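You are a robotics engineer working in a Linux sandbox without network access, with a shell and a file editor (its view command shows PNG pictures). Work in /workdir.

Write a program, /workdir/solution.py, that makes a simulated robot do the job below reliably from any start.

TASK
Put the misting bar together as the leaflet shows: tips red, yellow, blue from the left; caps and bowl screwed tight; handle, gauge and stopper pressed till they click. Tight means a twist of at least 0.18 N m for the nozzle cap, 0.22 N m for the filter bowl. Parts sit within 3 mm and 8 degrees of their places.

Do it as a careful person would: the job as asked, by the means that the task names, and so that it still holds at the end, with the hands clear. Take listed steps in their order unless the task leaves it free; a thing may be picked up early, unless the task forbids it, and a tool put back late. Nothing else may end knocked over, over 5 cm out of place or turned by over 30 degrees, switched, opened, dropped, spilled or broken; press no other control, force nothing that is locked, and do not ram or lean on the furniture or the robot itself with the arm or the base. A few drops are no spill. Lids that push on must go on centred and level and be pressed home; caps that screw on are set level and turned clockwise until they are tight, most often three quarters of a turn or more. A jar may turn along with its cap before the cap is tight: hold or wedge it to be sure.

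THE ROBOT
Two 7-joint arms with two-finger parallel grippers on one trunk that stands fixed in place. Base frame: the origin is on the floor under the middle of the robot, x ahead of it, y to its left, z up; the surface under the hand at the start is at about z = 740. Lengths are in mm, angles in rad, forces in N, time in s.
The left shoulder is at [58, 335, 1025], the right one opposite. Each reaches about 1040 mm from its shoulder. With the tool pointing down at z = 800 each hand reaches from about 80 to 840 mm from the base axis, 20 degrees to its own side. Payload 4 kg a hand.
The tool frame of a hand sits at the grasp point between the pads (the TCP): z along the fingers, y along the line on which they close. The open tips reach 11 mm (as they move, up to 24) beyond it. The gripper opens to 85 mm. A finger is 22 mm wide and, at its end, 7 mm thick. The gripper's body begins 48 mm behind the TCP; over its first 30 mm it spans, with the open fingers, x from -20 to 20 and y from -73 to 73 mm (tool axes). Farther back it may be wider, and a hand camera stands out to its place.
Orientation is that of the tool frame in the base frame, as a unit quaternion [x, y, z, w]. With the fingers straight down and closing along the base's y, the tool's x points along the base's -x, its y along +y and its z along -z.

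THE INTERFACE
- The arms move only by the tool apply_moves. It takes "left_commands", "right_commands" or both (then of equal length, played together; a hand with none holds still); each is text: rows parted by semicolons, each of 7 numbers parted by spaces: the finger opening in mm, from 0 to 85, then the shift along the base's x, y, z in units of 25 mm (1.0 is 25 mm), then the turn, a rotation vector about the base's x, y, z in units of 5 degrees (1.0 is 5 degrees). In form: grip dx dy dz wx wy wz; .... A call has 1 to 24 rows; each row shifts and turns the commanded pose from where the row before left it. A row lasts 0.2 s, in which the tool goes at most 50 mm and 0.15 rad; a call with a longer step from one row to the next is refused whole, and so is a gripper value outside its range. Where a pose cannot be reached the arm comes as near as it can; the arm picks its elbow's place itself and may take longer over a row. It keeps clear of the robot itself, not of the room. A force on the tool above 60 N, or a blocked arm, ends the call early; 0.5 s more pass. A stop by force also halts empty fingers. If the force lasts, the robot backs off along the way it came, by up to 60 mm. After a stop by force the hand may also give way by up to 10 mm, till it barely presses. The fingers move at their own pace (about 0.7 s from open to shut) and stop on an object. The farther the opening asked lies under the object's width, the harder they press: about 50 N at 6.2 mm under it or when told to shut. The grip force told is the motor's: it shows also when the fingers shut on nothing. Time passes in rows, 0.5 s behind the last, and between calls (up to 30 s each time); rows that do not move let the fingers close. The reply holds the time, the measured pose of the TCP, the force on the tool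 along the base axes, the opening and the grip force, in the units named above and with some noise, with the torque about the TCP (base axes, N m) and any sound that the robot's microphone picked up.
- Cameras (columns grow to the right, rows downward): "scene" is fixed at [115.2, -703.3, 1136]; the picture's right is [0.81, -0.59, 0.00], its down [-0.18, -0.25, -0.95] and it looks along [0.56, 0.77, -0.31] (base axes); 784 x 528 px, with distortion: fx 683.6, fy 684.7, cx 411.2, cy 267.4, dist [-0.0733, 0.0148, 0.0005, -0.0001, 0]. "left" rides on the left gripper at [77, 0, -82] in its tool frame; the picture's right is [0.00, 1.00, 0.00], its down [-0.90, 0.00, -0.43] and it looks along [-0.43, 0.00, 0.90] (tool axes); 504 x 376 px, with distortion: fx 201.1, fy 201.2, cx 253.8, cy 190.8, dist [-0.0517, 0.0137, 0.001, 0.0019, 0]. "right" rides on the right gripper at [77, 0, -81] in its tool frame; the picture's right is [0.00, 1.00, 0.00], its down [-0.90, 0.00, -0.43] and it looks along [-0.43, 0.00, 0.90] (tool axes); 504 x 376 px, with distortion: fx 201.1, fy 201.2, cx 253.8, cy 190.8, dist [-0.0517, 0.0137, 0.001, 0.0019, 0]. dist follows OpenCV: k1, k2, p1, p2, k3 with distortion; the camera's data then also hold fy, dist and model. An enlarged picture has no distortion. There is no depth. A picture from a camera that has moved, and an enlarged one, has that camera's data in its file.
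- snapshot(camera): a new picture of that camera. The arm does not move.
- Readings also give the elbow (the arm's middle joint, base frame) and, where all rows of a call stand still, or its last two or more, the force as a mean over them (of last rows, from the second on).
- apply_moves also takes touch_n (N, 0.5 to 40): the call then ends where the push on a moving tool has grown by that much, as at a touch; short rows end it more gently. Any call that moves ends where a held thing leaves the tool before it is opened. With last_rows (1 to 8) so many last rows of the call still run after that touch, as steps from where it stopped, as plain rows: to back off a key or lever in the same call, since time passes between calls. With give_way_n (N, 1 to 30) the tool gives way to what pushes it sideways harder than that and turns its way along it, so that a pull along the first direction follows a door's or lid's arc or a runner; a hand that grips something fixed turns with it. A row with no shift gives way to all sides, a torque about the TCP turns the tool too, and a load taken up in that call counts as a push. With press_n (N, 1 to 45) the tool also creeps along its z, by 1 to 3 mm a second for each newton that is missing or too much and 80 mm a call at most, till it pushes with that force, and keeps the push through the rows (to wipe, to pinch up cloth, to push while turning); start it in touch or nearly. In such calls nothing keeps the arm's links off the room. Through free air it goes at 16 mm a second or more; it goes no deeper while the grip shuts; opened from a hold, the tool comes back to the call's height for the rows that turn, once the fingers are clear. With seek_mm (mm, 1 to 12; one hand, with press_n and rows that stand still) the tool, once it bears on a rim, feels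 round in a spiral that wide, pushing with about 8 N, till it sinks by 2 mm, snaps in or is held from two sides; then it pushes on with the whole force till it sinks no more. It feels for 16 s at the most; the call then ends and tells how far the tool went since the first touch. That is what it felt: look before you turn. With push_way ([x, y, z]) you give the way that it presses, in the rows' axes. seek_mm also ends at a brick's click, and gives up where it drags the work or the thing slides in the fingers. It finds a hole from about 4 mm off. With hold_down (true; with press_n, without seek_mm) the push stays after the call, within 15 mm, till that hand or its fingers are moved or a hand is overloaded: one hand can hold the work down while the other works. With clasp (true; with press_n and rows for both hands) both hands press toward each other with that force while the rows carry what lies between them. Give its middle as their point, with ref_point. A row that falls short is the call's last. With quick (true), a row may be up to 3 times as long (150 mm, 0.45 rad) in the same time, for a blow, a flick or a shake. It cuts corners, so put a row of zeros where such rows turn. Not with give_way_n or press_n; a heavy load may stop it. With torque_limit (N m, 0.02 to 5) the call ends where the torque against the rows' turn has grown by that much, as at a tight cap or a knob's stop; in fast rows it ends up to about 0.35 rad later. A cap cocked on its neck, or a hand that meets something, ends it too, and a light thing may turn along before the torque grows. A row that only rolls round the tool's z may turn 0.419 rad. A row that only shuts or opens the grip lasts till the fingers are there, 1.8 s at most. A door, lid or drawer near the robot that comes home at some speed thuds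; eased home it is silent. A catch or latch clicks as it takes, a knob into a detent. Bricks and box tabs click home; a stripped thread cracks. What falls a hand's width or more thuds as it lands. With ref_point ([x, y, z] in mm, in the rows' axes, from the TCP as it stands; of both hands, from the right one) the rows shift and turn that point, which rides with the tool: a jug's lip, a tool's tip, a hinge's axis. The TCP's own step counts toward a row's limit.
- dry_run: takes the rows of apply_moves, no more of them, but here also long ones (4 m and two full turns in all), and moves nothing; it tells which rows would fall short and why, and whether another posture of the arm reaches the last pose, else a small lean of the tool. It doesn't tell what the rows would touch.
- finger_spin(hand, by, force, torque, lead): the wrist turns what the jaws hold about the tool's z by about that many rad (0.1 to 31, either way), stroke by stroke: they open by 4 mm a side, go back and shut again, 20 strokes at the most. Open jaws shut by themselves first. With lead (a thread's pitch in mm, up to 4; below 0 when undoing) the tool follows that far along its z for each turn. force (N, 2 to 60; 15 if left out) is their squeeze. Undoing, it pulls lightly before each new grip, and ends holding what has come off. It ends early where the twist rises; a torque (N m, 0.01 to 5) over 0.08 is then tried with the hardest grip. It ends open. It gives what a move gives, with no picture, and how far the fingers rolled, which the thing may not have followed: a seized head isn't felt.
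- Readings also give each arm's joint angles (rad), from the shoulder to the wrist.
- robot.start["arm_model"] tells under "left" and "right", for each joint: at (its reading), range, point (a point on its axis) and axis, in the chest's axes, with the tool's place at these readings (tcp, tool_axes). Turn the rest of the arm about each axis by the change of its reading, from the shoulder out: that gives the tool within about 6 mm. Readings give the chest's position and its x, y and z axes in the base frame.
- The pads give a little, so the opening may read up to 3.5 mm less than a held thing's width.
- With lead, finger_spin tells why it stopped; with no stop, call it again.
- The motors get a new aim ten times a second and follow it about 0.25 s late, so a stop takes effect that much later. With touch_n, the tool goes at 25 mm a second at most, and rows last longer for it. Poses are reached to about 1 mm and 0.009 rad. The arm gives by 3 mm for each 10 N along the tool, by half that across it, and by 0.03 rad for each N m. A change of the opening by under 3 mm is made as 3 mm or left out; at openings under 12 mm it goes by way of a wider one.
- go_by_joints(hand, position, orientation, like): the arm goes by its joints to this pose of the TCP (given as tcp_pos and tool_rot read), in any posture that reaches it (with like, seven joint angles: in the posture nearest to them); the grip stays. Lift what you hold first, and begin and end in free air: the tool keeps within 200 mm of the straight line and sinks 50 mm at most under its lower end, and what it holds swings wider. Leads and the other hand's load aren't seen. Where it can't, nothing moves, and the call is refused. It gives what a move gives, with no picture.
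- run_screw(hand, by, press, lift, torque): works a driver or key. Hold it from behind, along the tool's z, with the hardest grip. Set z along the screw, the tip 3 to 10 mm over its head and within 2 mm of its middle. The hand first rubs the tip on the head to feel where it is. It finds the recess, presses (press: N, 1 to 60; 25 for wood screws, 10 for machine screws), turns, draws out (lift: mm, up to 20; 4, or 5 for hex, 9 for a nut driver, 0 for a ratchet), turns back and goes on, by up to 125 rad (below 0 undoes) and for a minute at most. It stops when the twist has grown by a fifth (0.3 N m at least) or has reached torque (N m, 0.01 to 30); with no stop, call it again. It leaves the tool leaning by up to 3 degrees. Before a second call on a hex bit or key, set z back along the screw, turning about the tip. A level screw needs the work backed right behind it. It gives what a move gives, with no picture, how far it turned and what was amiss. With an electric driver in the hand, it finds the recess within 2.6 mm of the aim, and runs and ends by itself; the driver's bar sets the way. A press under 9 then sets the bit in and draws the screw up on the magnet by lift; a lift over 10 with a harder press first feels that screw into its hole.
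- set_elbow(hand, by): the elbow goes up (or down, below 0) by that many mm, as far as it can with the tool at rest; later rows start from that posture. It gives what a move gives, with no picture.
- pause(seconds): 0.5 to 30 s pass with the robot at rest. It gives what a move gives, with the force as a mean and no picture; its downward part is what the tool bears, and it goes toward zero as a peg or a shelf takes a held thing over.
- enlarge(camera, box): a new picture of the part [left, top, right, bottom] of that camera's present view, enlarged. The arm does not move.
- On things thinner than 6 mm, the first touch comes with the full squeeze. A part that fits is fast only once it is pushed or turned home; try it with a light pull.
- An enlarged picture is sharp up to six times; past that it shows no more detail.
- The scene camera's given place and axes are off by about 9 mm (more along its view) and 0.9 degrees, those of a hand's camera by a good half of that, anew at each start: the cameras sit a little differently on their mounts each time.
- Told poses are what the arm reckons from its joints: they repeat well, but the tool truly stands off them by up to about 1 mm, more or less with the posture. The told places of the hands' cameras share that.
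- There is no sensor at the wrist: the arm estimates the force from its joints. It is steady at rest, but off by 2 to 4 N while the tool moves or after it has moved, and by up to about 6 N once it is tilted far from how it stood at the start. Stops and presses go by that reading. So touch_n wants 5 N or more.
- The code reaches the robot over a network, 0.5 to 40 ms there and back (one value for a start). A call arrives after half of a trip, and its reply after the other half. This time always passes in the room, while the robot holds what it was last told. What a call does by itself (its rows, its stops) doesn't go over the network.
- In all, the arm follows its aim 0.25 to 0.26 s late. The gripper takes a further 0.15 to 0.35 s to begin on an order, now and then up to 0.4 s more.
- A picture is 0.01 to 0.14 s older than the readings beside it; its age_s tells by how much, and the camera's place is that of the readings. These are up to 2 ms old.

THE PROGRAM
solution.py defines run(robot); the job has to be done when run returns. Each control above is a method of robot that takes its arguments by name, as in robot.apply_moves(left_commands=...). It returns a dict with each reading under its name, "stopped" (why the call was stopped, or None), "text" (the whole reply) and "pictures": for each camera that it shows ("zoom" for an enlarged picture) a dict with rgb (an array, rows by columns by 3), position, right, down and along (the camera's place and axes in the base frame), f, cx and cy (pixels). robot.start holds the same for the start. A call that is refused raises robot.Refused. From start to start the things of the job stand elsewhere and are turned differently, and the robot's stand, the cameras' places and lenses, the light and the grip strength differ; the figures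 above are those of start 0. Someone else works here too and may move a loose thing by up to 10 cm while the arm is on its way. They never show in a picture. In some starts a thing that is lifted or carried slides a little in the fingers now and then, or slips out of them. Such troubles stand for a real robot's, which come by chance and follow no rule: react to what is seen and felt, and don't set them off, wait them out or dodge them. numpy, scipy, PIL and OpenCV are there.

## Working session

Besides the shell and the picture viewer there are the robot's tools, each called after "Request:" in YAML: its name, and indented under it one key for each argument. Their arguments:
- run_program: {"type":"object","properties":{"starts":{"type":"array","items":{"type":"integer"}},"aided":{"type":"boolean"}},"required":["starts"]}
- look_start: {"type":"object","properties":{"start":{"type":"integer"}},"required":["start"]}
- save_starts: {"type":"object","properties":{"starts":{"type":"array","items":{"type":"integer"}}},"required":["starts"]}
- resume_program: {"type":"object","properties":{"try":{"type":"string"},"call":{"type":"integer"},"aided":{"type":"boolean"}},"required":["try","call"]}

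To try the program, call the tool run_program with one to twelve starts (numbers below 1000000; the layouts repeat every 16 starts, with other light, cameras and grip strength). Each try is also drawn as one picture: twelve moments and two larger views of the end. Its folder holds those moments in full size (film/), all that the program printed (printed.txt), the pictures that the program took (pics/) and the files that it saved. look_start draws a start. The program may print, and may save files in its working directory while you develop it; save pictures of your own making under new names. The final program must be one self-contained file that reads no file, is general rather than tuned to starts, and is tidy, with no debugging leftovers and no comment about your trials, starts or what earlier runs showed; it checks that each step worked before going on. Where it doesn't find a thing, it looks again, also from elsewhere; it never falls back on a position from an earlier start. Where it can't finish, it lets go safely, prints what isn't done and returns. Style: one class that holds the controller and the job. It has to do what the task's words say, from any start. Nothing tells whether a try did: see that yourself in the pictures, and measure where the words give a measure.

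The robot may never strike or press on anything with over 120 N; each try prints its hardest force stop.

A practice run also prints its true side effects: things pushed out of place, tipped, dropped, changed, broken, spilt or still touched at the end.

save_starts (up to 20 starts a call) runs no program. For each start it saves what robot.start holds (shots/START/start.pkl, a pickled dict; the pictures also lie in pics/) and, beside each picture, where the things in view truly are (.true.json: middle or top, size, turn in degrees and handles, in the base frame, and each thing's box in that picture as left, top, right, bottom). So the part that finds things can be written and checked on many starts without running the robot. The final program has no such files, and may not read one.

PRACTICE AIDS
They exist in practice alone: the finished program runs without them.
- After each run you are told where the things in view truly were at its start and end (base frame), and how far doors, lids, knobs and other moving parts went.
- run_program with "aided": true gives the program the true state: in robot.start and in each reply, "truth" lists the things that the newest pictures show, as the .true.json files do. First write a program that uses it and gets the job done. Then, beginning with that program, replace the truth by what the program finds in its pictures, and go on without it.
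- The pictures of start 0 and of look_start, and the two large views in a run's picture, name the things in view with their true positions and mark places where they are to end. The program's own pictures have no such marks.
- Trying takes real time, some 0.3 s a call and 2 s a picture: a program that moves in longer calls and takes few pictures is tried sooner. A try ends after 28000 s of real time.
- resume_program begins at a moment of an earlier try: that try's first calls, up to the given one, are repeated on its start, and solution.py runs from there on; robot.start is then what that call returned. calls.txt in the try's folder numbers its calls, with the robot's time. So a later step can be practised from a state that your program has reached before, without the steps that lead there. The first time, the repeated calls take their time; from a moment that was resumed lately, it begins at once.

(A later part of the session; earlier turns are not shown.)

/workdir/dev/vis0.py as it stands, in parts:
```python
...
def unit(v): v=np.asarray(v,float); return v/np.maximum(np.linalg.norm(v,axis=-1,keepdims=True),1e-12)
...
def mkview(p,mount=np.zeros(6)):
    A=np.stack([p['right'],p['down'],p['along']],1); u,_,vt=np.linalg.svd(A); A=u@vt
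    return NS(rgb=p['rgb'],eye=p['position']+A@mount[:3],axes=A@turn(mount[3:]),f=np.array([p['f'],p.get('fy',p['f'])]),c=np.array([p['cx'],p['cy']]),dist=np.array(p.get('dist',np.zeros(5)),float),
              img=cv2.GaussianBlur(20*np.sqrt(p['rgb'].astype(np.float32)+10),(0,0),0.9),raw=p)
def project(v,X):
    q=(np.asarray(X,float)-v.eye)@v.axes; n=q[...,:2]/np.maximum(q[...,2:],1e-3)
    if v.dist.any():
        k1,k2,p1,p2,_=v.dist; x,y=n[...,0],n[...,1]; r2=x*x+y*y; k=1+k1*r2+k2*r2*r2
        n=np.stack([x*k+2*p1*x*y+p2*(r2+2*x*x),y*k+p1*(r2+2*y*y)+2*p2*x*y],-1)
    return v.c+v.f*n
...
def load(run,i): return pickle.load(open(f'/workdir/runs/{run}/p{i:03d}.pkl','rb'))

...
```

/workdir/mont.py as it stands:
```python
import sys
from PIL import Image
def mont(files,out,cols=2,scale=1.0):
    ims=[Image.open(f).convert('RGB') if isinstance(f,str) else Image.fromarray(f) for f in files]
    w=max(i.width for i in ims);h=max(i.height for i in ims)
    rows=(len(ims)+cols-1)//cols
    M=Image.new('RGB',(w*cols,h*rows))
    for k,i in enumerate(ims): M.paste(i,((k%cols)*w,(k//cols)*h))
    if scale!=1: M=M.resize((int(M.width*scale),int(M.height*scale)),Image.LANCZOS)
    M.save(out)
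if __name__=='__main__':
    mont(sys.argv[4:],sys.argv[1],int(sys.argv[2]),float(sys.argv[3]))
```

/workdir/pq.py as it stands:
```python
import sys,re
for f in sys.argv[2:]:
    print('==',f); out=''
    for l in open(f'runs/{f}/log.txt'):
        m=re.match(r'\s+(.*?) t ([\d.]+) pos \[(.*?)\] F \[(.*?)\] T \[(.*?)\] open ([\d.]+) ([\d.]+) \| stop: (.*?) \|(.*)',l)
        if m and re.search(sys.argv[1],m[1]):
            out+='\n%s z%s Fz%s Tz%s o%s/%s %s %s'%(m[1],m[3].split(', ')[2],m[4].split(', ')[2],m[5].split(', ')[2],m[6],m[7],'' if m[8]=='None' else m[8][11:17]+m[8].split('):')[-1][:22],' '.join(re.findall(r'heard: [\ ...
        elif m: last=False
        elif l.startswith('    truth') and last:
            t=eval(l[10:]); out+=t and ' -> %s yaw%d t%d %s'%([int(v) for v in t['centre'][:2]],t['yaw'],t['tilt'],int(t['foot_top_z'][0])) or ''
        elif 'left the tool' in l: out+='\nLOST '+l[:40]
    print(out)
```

Request:
run_program:
  starts: [352,368,384,400,416,432]
  aided: true

```text
start 352: the program ran to its end; ended at 55 s after 58 calls; force stops 0; side effects: none; picture: runs/012_start352/film.png
truly, at the start (base frame, mm): nozzle strainer middle [543.0, -130.0, 754.0], turned -3.0 degrees; nozzle strainer middle [856.0, -126.0, 754.0], turned 141.0 degrees; nozzle strainer middle [383.0, -138.0, 754.0], turned -40.0 degrees; red spray tip middle [645.0, -151.0, 752.0], turned -160.0 degrees; yellow spray tip middle [615.0, 6.0, 764.0], turned -42.0 degrees; blue spray tip middle [611.0, -242.0, 752.0], turned -110.0 degrees; sealing ring middle [706.0, 384.0, 776.0], turned -93.0 degrees; filter cartridge middle [441.0, 227.0, 769.0], turned 106.0 degrees; nozzle cap middle [434.0, -225.0, 752.0], turned 179.0 degrees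; nozzle cap middle [667.0, -343.0, 752.0], turned -79.0 degrees; nozzle cap middle [485.0, 52.0, 752.0], turned -56.0 degrees; filter bowl middle [499.0, 581.0, 764.0], turned 80.0 degrees; valve handle middle [786.0, 223.0, 749.0], turned -148.0 degrees; pressure gauge middle [493.0, 350.0, 761.0], turned -75.0 degrees; drain stopper middle [495.0, 272.0, 747.0], turned -161.0 degrees; gauge holder middle [703.0, 316.0, 758.0], turned -93.0 degrees
truly, at the end (base frame, mm): nozzle strainer middle [543.0, -130.0, 754.0], turned -3.0 degrees; nozzle strainer middle [383.0, -138.0, 754.0], turned -40.0 degrees; red spray tip middle [645.0, -151.0, 752.0], turned -160.0 degrees; yellow spray tip middle [615.0, 6.0, 764.0], turned -42.0 degrees; blue spray tip middle [611.0, -242.0, 752.0], turned -110.0 degrees; sealing ring middle [706.0, 387.0, 774.0], turned -103.0 degrees; filter cartridge middle [441.0, 227.0, 769.0], turned 106.0 degrees; nozzle cap middle [434.0, -225.0, 752.0], turned 179.0 degrees; nozzle cap middle [667.0, -343.0, 752.0], turned -79.0 degrees; nozzle cap middle [485.0, 52.0, 752.0], turned -56.0 degrees; filter bowl middle [499.0, 581.0, 764.0], turned 80.0 degrees; valve handle middle [786.0, 223.0, 749.0], turned -148.0 degrees; pressure gauge middle [493.0, 350.0, 761.0], turned -75.0 degrees; drain stopper middle [495.0, 272.0, 747.0], turned -161.0 degrees; gauge holder middle [708.0, 316.0, 758.0], turned -94.0 degrees; leaflet middle [932.0, 126.0, 873.0], turned -87.0 degrees

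start 368: the program ran to its end; ended at 56 s after 58 calls; force stops 0; side effects: none; picture: runs/012_start368/film.png
truly, at the start (base frame, mm): nozzle strainer middle [543.0, -130.0, 754.0], turned -3.0 degrees; nozzle strainer middle [856.0, -126.0, 754.0], turned 141.0 degrees; nozzle strainer middle [383.0, -138.0, 754.0], turned -40.0 degrees; red spray tip middle [645.0, -151.0, 752.0], turned -160.0 degrees; yellow spray tip middle [615.0, 6.0, 764.0], turned -42.0 degrees; blue spray tip middle [611.0, -242.0, 752.0], turned -110.0 degrees; sealing ring middle [706.0, 384.0, 776.0], turned -93.0 degrees; filter cartridge middle [441.0, 227.0, 769.0], turned 106.0 degrees; nozzle cap middle [434.0, -225.0, 752.0], turned 179.0 degrees; nozzle cap middle [667.0, -343.0, 752.0], turned -79.0 degrees; nozzle cap middle [485.0, 52.0, 752.0], turned -56.0 degrees; filter bowl middle [499.0, 581.0, 764.0], turned 80.0 degrees; valve handle middle [786.0, 223.0, 749.0], turned -148.0 degrees; pressure gauge middle [493.0, 350.0, 761.0], turned -75.0 degrees; drain stopper middle [495.0, 272.0, 747.0], turned -161.0 degrees; green spray tip middle [699.0, -103.0, 770.0], turned -88.0 degrees
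truly, at the end (base frame, mm): nozzle strainer middle [543.0, -130.0, 754.0], turned -3.0 degrees; nozzle strainer middle [856.0, -126.0, 754.0], turned 141.0 degrees; nozzle strainer middle [383.0, -138.0, 754.0], turned -40.0 degrees; red spray tip middle [645.0, -151.0, 752.0], turned -160.0 degrees; yellow spray tip middle [615.0, 6.0, 764.0], turned -42.0 degrees; blue spray tip middle [611.0, -242.0, 752.0], turned -110.0 degrees; sealing ring middle [697.0, 384.0, 774.0], turned -93.0 degrees; filter cartridge middle [441.0, 227.0, 769.0], turned 106.0 degrees; nozzle cap middle [434.0, -225.0, 752.0], turned 179.0 degrees; nozzle cap middle [667.0, -343.0, 752.0], turned -79.0 degrees; nozzle cap middle [485.0, 52.0, 752.0], turned -56.0 degrees; filter bowl middle [499.0, 581.0, 764.0], turned 80.0 degrees; valve handle middle [786.0, 223.0, 749.0], turned -148.0 degrees; pressure gauge middle [493.0, 350.0, 761.0], turned -75.0 degrees; drain stopper middle [495.0, 272.0, 747.0], turned -161.0 degrees; gauge holder middle [701.0, 316.0, 758.0], turned -92.0 degrees

start 384: the program ran to its end; ended at 67 s after 58 calls; force stops 0; side effects: none; picture: runs/012_start384/film.png
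truly, at the start (base frame, mm): nozzle strainer middle [543.0, -130.0, 754.0], turned -3.0 degrees; nozzle strainer middle [856.0, -126.0, 754.0], turned 141.0 degrees; nozzle strainer middle [383.0, -138.0, 754.0], turned -40.0 degrees; red spray tip middle [645.0, -151.0, 752.0], turned -160.0 degrees; yellow spray tip middle [615.0, 6.0, 764.0], turned -42.0 degrees; blue spray tip middle [611.0, -242.0, 752.0], turned -110.0 degrees; sealing ring middle [706.0, 384.0, 776.0], turned -93.0 degrees; filter cartridge middle [441.0, 227.0, 769.0], turned 106.0 degrees; nozzle cap middle [434.0, -225.0, 752.0], turned 179.0 degrees; nozzle cap middle [667.0, -343.0, 752.0], turned -79.0 degrees; nozzle cap middle [485.0, 52.0, 752.0], turned -56.0 degrees; filter bowl middle [499.0, 581.0, 764.0], turned 80.0 degrees; valve handle middle [786.0, 223.0, 749.0], turned -148.0 degrees; pressure gauge middle [493.0, 350.0, 761.0], turned -75.0 degrees; drain stopper middle [495.0, 272.0, 747.0], turned -161.0 degrees; gauge holder middle [703.0, 316.0, 758.0], turned -93.0 degrees
truly, at the end (base frame, mm): nozzle strainer middle [543.0, -130.0, 754.0], turned -3.0 degrees; nozzle strainer middle [383.0, -138.0, 754.0], turned -40.0 degrees; red spray tip middle [645.0, -151.0, 752.0], turned -160.0 degrees; yellow spray tip middle [615.0, 6.0, 764.0], turned -42.0 degrees; blue spray tip middle [611.0, -242.0, 752.0], turned -110.0 degrees; sealing ring middle [645.0, 303.0, 752.0], turned -58.0 degrees; filter cartridge middle [441.0, 227.0, 769.0], turned 106.0 degrees; nozzle cap middle [434.0, -225.0, 752.0], turned 179.0 degrees; nozzle cap middle [667.0, -343.0, 752.0], turned -79.0 degrees; nozzle cap middle [485.0, 52.0, 752.0], turned -56.0 degrees; filter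 bowl middle [499.0, 581.0, 764.0], turned 80.0 degrees; valve handle middle [786.0, 223.0, 749.0], turned -148.0 degrees; pressure gauge middle [493.0, 350.0, 761.0], turned -75.0 degrees; drain stopper middle [495.0, 272.0, 747.0], turned -161.0 degrees; gauge holder middle [703.0, 316.0, 758.0], turned -93.0 degrees; leaflet middle [932.0, 126.0, 873.0], turned -87.0 degrees

start 400: the program ran to its end; ended at 54 s after 58 calls; force stops 0; side effects: none; picture: runs/012_start400/film.png
truly, at the start (base frame, mm): nozzle strainer middle [543.0, -130.0, 754.0], turned -3.0 degrees; nozzle strainer middle [856.0, -126.0, 754.0], turned 141.0 degrees; nozzle strainer middle [383.0, -138.0, 754.0], turned -40.0 degrees; red spray tip middle [645.0, -151.0, 752.0], turned -160.0 degrees; yellow spray tip middle [615.0, 6.0, 764.0], turned -42.0 degrees; blue spray tip middle [611.0, -242.0, 752.0], turned -110.0 degrees; sealing ring middle [706.0, 384.0, 776.0], turned -93.0 degrees; filter cartridge middle [441.0, 227.0, 769.0], turned 106.0 degrees; nozzle cap middle [434.0, -225.0, 752.0], turned 179.0 degrees; nozzle cap middle [667.0, -343.0, 752.0], turned -79.0 degrees; nozzle cap middle [485.0, 52.0, 752.0], turned -56.0 degrees; filter bowl middle [499.0, 581.0, 764.0], turned 80.0 degrees; valve handle middle [786.0, 223.0, 749.0], turned -148.0 degrees; pressure gauge middle [493.0, 350.0, 761.0], turned -75.0 degrees; drain stopper middle [495.0, 272.0, 747.0], turned -161.0 degrees; green spray tip middle [699.0, -103.0, 770.0], turned -88.0 degrees
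truly, at the end (base frame, mm): nozzle strainer middle [543.0, -130.0, 754.0], turned -3.0 degrees; nozzle strainer middle [383.0, -138.0, 754.0], turned -40.0 degrees; red spray tip middle [645.0, -151.0, 752.0], turned -160.0 degrees; yellow spray tip middle [615.0, 6.0, 764.0], turned -42.0 degrees; blue spray tip middle [611.0, -242.0, 752.0], turned -110.0 degrees; sealing ring middle [706.0, 383.0, 774.0], turned -109.0 degrees; filter cartridge middle [441.0, 227.0, 769.0], turned 106.0 degrees; nozzle cap middle [434.0, -225.0, 752.0], turned 179.0 degrees; nozzle cap middle [667.0, -343.0, 752.0], turned -79.0 degrees; nozzle cap middle [485.0, 52.0, 752.0], turned -56.0 degrees; filter bowl middle [499.0, 581.0, 764.0], turned 80.0 degrees; valve handle middle [786.0, 223.0, 749.0], turned -148.0 degrees; pressure gauge middle [493.0, 350.0, 761.0], turned -75.0 degrees; drain stopper middle [495.0, 272.0, 747.0], turned -161.0 degrees; gauge holder middle [708.0, 315.0, 758.0], turned -94.0 degrees; leaflet middle [932.0, 126.0, 873.0], turned -87.0 degrees

start 416: the program ran to its end; ended at 51 s after 58 calls; force stops 0; side effects: none; picture: runs/012_start416/film.png
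truly, at the start (base frame, mm): nozzle strainer middle [543.0, -130.0, 754.0], turned -3.0 degrees; nozzle strainer middle [856.0, -126.0, 754.0], turned 141.0 degrees; nozzle strainer middle [383.0, -138.0, 754.0], turned -40.0 degrees; red spray tip middle [645.0, -151.0, 752.0], turned -160.0 degrees; yellow spray tip middle [615.0, 6.0, 764.0], turned -42.0 degrees; blue spray tip middle [611.0, -242.0, 752.0], turned -110.0 degrees; sealing ring middle [706.0, 384.0, 776.0], turned -93.0 degrees; filter cartridge middle [441.0, 227.0, 769.0], turned 106.0 degrees; nozzle cap middle [434.0, -225.0, 752.0], turned 179.0 degrees; nozzle cap middle [667.0, -343.0, 752.0], turned -79.0 degrees; nozzle cap middle [485.0, 52.0, 752.0], turned -56.0 degrees; filter bowl middle [499.0, 581.0, 764.0], turned 80.0 degrees; valve handle middle [786.0, 223.0, 749.0], turned -148.0 degrees; pressure gauge middle [493.0, 350.0, 761.0], turned -75.0 degrees; drain stopper middle [495.0, 272.0, 747.0], turned -161.0 degrees; gauge holder middle [703.0, 316.0, 758.0], turned -93.0 degrees
truly, at the end (base frame, mm): nozzle strainer middle [543.0, -130.0, 754.0], turned -3.0 degrees; nozzle strainer middle [856.0, -126.0, 754.0], turned 141.0 degrees; nozzle strainer middle [383.0, -138.0, 754.0], turned -40.0 degrees; red spray tip middle [645.0, -151.0, 752.0], turned -160.0 degrees; yellow spray tip middle [615.0, 6.0, 764.0], turned -42.0 degrees; blue spray tip middle [611.0, -242.0, 752.0], turned -110.0 degrees; sealing ring middle [582.0, 280.0, 798.0], turned -90.0 degrees; filter cartridge middle [441.0, 227.0, 769.0], turned 106.0 degrees; nozzle cap middle [434.0, -225.0, 752.0], turned 179.0 degrees; nozzle cap middle [667.0, -343.0, 752.0], turned -79.0 degrees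; nozzle cap middle [485.0, 52.0, 752.0], turned -56.0 degrees; filter bowl middle [499.0, 581.0, 764.0], turned 80.0 degrees; valve handle middle [786.0, 223.0, 749.0], turned -148.0 degrees; pressure gauge middle [493.0, 350.0, 761.0], turned -75.0 degrees; drain stopper middle [495.0, 272.0, 747.0], turned -161.0 degrees; gauge holder middle [703.0, 317.0, 758.0], turned -93.0 degrees

start 432: the program ran to its end; ended at 51 s after 58 calls; force stops 0; side effects: none; picture: runs/012_start432/film.png
truly, at the start (base frame, mm): nozzle strainer middle [543.0, -130.0, 754.0], turned -3.0 degrees; nozzle strainer middle [856.0, -126.0, 754.0], turned 141.0 degrees; nozzle strainer middle [383.0, -138.0, 754.0], turned -40.0 degrees; red spray tip middle [645.0, -151.0, 752.0], turned -160.0 degrees; yellow spray tip middle [615.0, 6.0, 764.0], turned -42.0 degrees; blue spray tip middle [611.0, -242.0, 752.0], turned -110.0 degrees; sealing ring middle [706.0, 384.0, 776.0], turned -93.0 degrees; filter cartridge middle [441.0, 227.0, 769.0], turned 106.0 degrees; nozzle cap middle [434.0, -225.0, 752.0], turned 179.0 degrees; nozzle cap middle [667.0, -343.0, 752.0], turned -79.0 degrees; nozzle cap middle [485.0, 52.0, 752.0], turned -56.0 degrees; filter bowl middle [499.0, 581.0, 764.0], turned 80.0 degrees; valve handle middle [786.0, 223.0, 749.0], turned -148.0 degrees; pressure gauge middle [493.0, 350.0, 761.0], turned -75.0 degrees; drain stopper middle [495.0, 272.0, 747.0], turned -161.0 degrees; gauge holder middle [703.0, 316.0, 758.0], turned -93.0 degrees
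truly, at the end (base frame, mm): nozzle strainer middle [543.0, -130.0, 754.0], turned -3.0 degrees; nozzle strainer middle [856.0, -126.0, 754.0], turned 141.0 degrees; nozzle strainer middle [383.0, -138.0, 754.0], turned -40.0 degrees; red spray tip middle [645.0, -151.0, 752.0], turned -160.0 degrees; yellow spray tip middle [615.0, 6.0, 764.0], turned -42.0 degrees; blue spray tip middle [611.0, -242.0, 752.0], turned -110.0 degrees; sealing ring middle [582.0, 281.0, 798.0], turned -91.0 degrees; filter cartridge middle [441.0, 227.0, 769.0], turned 106.0 degrees; nozzle cap middle [434.0, -225.0, 752.0], turned 179.0 degrees; nozzle cap middle [667.0, -343.0, 752.0], turned -79.0 degrees; nozzle cap middle [485.0, 52.0, 752.0], turned -56.0 degrees; filter bowl middle [499.0, 581.0, 764.0], turned 80.0 degrees; valve handle middle [786.0, 223.0, 749.0], turned -148.0 degrees; pressure gauge middle [493.0, 350.0, 761.0], turned -75.0 degrees; drain stopper middle [495.0, 272.0, 747.0], turned -161.0 degrees; gauge holder middle [706.0, 316.0, 758.0], turned -94.0 degrees
```

```bash
cd /workdir; for s in 352 368 384 400 416 432; do echo == $s; grep RES runs/012_start$s/log.txt | cut -c5- | sed 's/F\[.*, /Fz/'; done
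```

```text
== 352
0 over 0.0/32.9 z804.0 Fz1.2] 706,384 y-93 t0 f774
2 pressed 0.0/32.1 z795.0 Fz1.8] 703,384 y-93 t23 f764
4 up 0.0/32.5 z835.3 Fz2.1] 703,384 y-93 t23 f764
6 at 16.8/0.1 z803.1 Fz8.5] 702,384 y-93 t22 f764
8 shut 0.0/31.0 z801.1 Fz6.2] 707,386 y-96 t0 f776
10 lift 0.0/32.9 z807.9 Fz-0.3] 706,386 y-98 t21 f762
12 held 0.0/32.9 z889.1 Fz1.1] 706,387 y-103 t21 f762
14 over 0.0/32.8 z851.1 Fz1.7] 706,387 y-103 t21 f762
16 open 12.7/0.1 z851.4 Fz1.6] 706,387 y-103 t21 f762
18 away 12.7/0.0 z902.1 Fz1.3] 706,387 y-103 t21 f762
20 push 42.8/0.1 z821.5 Fz1.4] 706,387 y-103 t21 f762
22 after 42.8/0.1 z859.7 Fz1.7] 706,387 y-103 t21 f762
24 push 42.8/0.0 z822.9 Fz2.1] 706,387 y-103 t21 f762
26 after 42.8/0.0 z859.6 Fz0.5] 706,387 y-103 t21 f762
== 368
0 over 0.0/21.4 z804.8 Fz0.3] 706,384 y-93 t0 f774
2 pressed 0.0/21.3 z795.4 Fz0.0] 705,384 y-92 t9 f770
4 up 0.0/21.2 z834.9 Fz0.4] 705,384 y-92 t9 f770
6 at 16.8/0.1 z800.7 Fz1.3] 705,384 y-92 t9 f770
8 shut 7.2/38.1 z801.0 Fz2.6] 701,384 y-93 t12 f768
10 lift 0.0/30.0 z807.2 Fz1.2] 696,384 y-93 t21 f764
12 held 0.0/30.1 z817.9 Fz1.0] 697,384 y-93 t22 f764
14 over 0.0/30.7 z837.0 Fz0.8] 697,384 y-93 t22 f764
16 open 12.8/0.0 z837.4 Fz0.8] 697,384 y-93 t22 f764
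18 away 12.8/0.1 z887.7 Fz0.3] 697,384 y-93 t22 f764
20 push 42.8/0.0 z821.7 Fz0.5] 697,384 y-93 t22 f764
22 after 42.8/0.0 z860.4 Fz1.2] 697,384 y-93 t22 f764
24 push 42.8/0.1 z820.7 Fz1.9] 697,384 y-93 t22 f764
26 after 42.8/0.2 z860.1 Fz0.0] 697,384 y-93 t22 f764
== 384
0 over 0.0/30.3 z805.1 Fz-0.6] 706,384 y-93 t0 f774
2 pressed 0.0/30.5 z794.6 Fz-0.3] 703,383 y-92 t23 f763
4 up 0.0/30.5 z835.1 Fz-0.4] 703,383 y-92 t23 f763
6 at 16.8/0.1 z803.0 Fz-1.3] 703,383 y-92 t23 f763
8 shut 6.8/36.7 z804.1 Fz0.4] 703,384 y-93 t25 f763
10 lift 6.8/37.4 z804.1 Fz0.6] 703,384 y-93 t26 f763
12 held 6.8/37.3 z834.5 Fz-1.7] 702,384 y-93 t29 f791
14 over 5.6/35.7 z842.0 Fz2.3] 604,306 y-101 t20 f805
16 open 12.8/0.0 z840.6 Fz0.3] 645,303 y-58 t152 f736
18 away 12.8/0.0 z848.6 Fz0.1] 645,303 y-58 t152 f736
20 push 42.8/0.1 z819.9 Fz-0.7] 645,303 y-58 t152 f736
22 after 42.8/0.0 z860.4 Fz-1.2] 645,303 y-58 t152 f736
24 push 42.8/0.0 z820.6 Fz-1.1] 645,303 y-58 t152 f736
26 after 42.8/0.1 z860.2 Fz-0.7] 645,303 y-58 t152 f736
== 400
0 over 0.0/36.8 z804.7 Fz-0.6] 706,384 y-93 t0 f774
2 pressed 0.0/36.7 z796.2 Fz-0.8] 702,384 y-94 t22 f763
4 up 0.0/36.8 z836.1 Fz-1.7] 702,384 y-95 t22 f763
6 at 16.8/0.1 z803.2 Fz8.5] 702,384 y-102 t21 f762
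8 shut 0.0/36.1 z801.6 Fz6.1] 706,385 y-109 t0 f776
10 lift 0.0/35.0 z809.1 Fz-2.5] 706,383 y-109 t20 f762
12 held 0.0/34.1 z890.3 Fz-0.5] 706,383 y-109 t20 f762
14 over 0.0/34.8 z843.6 Fz-2.2] 706,383 y-109 t20 f762
16 open 12.9/0.0 z844.7 Fz-0.8] 706,383 y-109 t20 f762
18 away 12.9/0.0 z892.0 Fz-2.9] 706,383 y-109 t20 f762
20 push 42.9/0.0 z821.0 Fz-1.2] 706,383 y-109 t20 f762
22 after 42.9/0.0 z860.6 Fz-2.1] 706,383 y-109 t20 f762
24 push 42.9/0.1 z820.9 Fz1.0] 706,383 y-109 t20 f762
26 after 42.9/0.1 z860.7 Fz-1.1] 706,383 y-109 t20 f762
== 416
0 over 0.0/31.7 z804.1 Fz-0.8] 706,384 y-93 t0 f774
2 pressed 0.0/31.2 z795.2 Fz-0.6] 702,384 y-89 t22 f763
4 up 0.0/31.8 z834.8 Fz0.5] 702,384 y-89 t22 f763
6 at 16.7/0.0 z802.6 Fz0.3] 702,384 y-89 t22 f763
8 shut 7.7/38.9 z802.6 Fz0.1] 702,385 y-92 t22 f763
10 lift 7.7/39.2 z818.2 Fz-0.1] 703,386 y-93 t22 f779
12 held 7.7/38.9 z890.1 Fz-0.7] 703,385 y-92 t22 f851
14 over 7.7/39.1 z844.4 Fz0.0] 582,282 y-92 t22 f805
16 open 13.2/0.0 z844.6 Fz0.3] 582,280 y-90 t0 f796
18 away 13.2/0.2 z895.1 Fz-1.4] 582,280 y-90 t0 f796
20 push 43.1/0.1 z822.2 Fz0.2] 582,280 y-90 t0 f796
22 after 43.1/0.1 z859.9 Fz-1.3] 582,280 y-90 t0 f796
24 push 43.1/0.5 z821.6 Fz0.9] 582,280 y-90 t0 f796
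26 after 43.1/0.0 z858.6 Fz0.6] 582,280 y-90 t0 f796
== 432
0 over 0.0/29.1 z805.1 Fz0.8] 706,384 y-93 t0 f774
2 pressed 0.0/29.0 z795.9 Fz2.1] 704,384 y-92 t22 f764
4 up 0.0/28.9 z835.7 Fz0.6] 701,384 y-93 t22 f764
6 at 17.2/0.7 z802.1 Fz10.8] 702,384 y-92 t22 f764
8 shut 7.7/41.2 z801.1 Fz9.3] 703,385 y-96 t18 f765
10 lift 7.7/40.6 z809.7 Fz-0.2] 701,384 y-96 t18 f773
12 held 7.7/41.5 z890.3 Fz0.0] 702,385 y-96 t18 f854
14 over 7.7/40.7 z851.1 Fz1.7] 582,281 y-95 t8 f821
16 open 13.3/0.0 z851.1 Fz1.6] 582,281 y-91 t0 f796
18 away 13.3/0.0 z901.8 Fz-0.6] 582,281 y-91 t0 f796
20 push 43.2/0.1 z821.4 Fz0.3] 582,281 y-91 t0 f796
22 after 43.2/0.1 z860.8 Fz0.4] 582,281 y-91 t0 f796
24 push 43.2/0.0 z821.1 Fz2.3] 582,281 y-91 t0 f796
26 after 43.2/0.1 z860.4 Fz-0.3] 582,281 y-91 t0 f796
```

```bash
cd /workdir; python3 t7.py 2>&1 | grep -A1 rms | grep -v -e '^--' | cut -c1-150; python3 pq.py 'press|open' 008_start128 008_start144 008_start96 008_start80 2>/dev/null | grep -v '^$' | cut -c1-100 | head -50
cat > t13.py <<'EOF'
import sys; sys.path.insert(0,'dev')
from vis0 import *
from mont import mont
import glob
M={'right':np.r_[5.47,.57,-4.5,np.radians([.43,.24,-1.06])],'left':np.r_[.45,1.43,0,np.radians([.21,.46,-.5])]}
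O=np.array([595.2,-145.0]); u=unit(np.array([582.4,280.8])-O); n=np.array([u[1],-u[0]])
def rect(v,z,s0,s1,w,res):
    N,S=np.meshgrid(np.arange(w,-w,-res),np.arange(s0,s1,res),indexing='ij'); P=O+S[...,None]*u+N[...,None]*n
    uv=project(v,np.concatenate([P,0*S[...,None]+z],-1)).astype(np.float32)
    im=cv2.remap(cv2.convertScaleAbs(v.rgb,alpha=1.6),uv[...,0],uv[...,1],cv2.INTER_CUBIC)
    for s in range(-40,520,20):
        c=int((s-s0)/res); cv2.line(im,(c,0),(c,12),(0,255,0),1); cv2.putText(im,str(s),(c+2,22),0,.35,(255,0,0))
    for k in range(-40,41,10): r=int((w-k)/res); cv2.line(im,(0,r),(12,r),(0,255,0),1)
    return im
for f in sorted(glob.glob('runs/005_start0/p*.pkl')):
    p=pickle.load(open(f,'rb'))
    if p['f']<300: print(f[-7:-4],p['cam'],p['position'].round(),p['along'].round(2),end='; ')
EOF
python3 t13.py
```

```text
rms 1.63 med 1.09 found [0.76, 0.92, 0.7, 0.89]
[ 3.37  4.85  2.16 18.66  8.55 27.8   3.88] [ 545.56 -129.84  736.15    0.     -0.    384.45 -138.07  736.72   -0.      0.  ]
rms 1.42 med 0.74 found [0.62, 0.75, 0.97, 0.55, 0.95]
[ 2.02  2.83  3.41  6.31  8.9   9.18  6.89 21.56  3.98] [ 647.22 -150.92  760.26    0.    180.    612.45 -240.46  736.31    0.      0.    616.6     6.
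rms 1.49 med 0.93 found [0.77, 0.99]
[16.14 19.   15.92  6.93 20.   11.5  24.32] [ 436.34 -224.92  736.8     0.      0.  ]
rms 1.15 med 0.75 found [0.98, 0.93]
[13.74  6.39  2.38  0.4 ] [440.6  226.23 739.35  -0.    -0.  ]
rms 0.85 med 0.48 found [0.8, 0.98]
[ 3.18  4.66  2.85 24.84 20.99 18.9   1.87] [492.69 350.39 739.62   0.     0.  ]
rms 0.81 med 0.41 found [0.94, 0.98]
[ 2.32  3.91  2.74 15.99  7.34  1.59] [479.75 266.43 746.84  18.43  89.37]
rms 1.45 med 0.73 found [0.98, 0.91]
[24.95 21.29 15.85 23.14 74.14] [461.32 587.47 764.46 -10.08  92.77]
rms 0.99 med 0.4 found [0.98, 0.92]
[24.42 19.35] [706.45 383.89 772.91  -0.     0.  ]
rms 0.91 med 0.46 found [0.98, 0.88]
[24.91 12.29 19.16  5.78 14.01  3.69 17.43] [582.3  280.67 807.89   0.    -0.  ]
== 008_start128
002 right [ 524. -150.  952.] [ 0.43 -0.   -0.9 ]; 005 right [ 559. -214.  952.] [ 0.22  0.37 -0.9 ]; 008 right [ 518. -229. 1034.] [ 0.3  0.3 -0.9]; 011 right [546. -98. 952.] [ 0.3 -0.3 -0.9]; 014 right [598. -77. 952.] [-0.   -0.43 -0.9 ]; 017 right [ 457. -150.  895.] [ 0.82  0.   -0.57]; 020 right [ 595. -150.  968.] [ 0.01 -0.   -1.  ]; 023 right [ 455. -150. 1096.] [ 0.43  0.   -0.9 ]; 039 left [513. 133. 950.] [ 0.43 -0.   -0.9 ]; 043 left [551. 198. 949.] [ 0.2  -0.38 -0.9 ]; 047 left [ 507.  212. 1031.] [ 0.3 -0.3 -0.9]; 051 left [535.  81. 949.] [ 0.31  0.31 -0.9 ]; 055 left [586.  60. 950.] [-0.    0.43 -0.9 ]; 059 left [446. 133. 893.] [ 0.82 -0.   -0.57]; 063 left [584. 132. 966.] [ 0.01 -0.   -1.  ]; 067 left [ 444.  133. 1094.] [ 0.43  0.   -0.9 ]; 
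```

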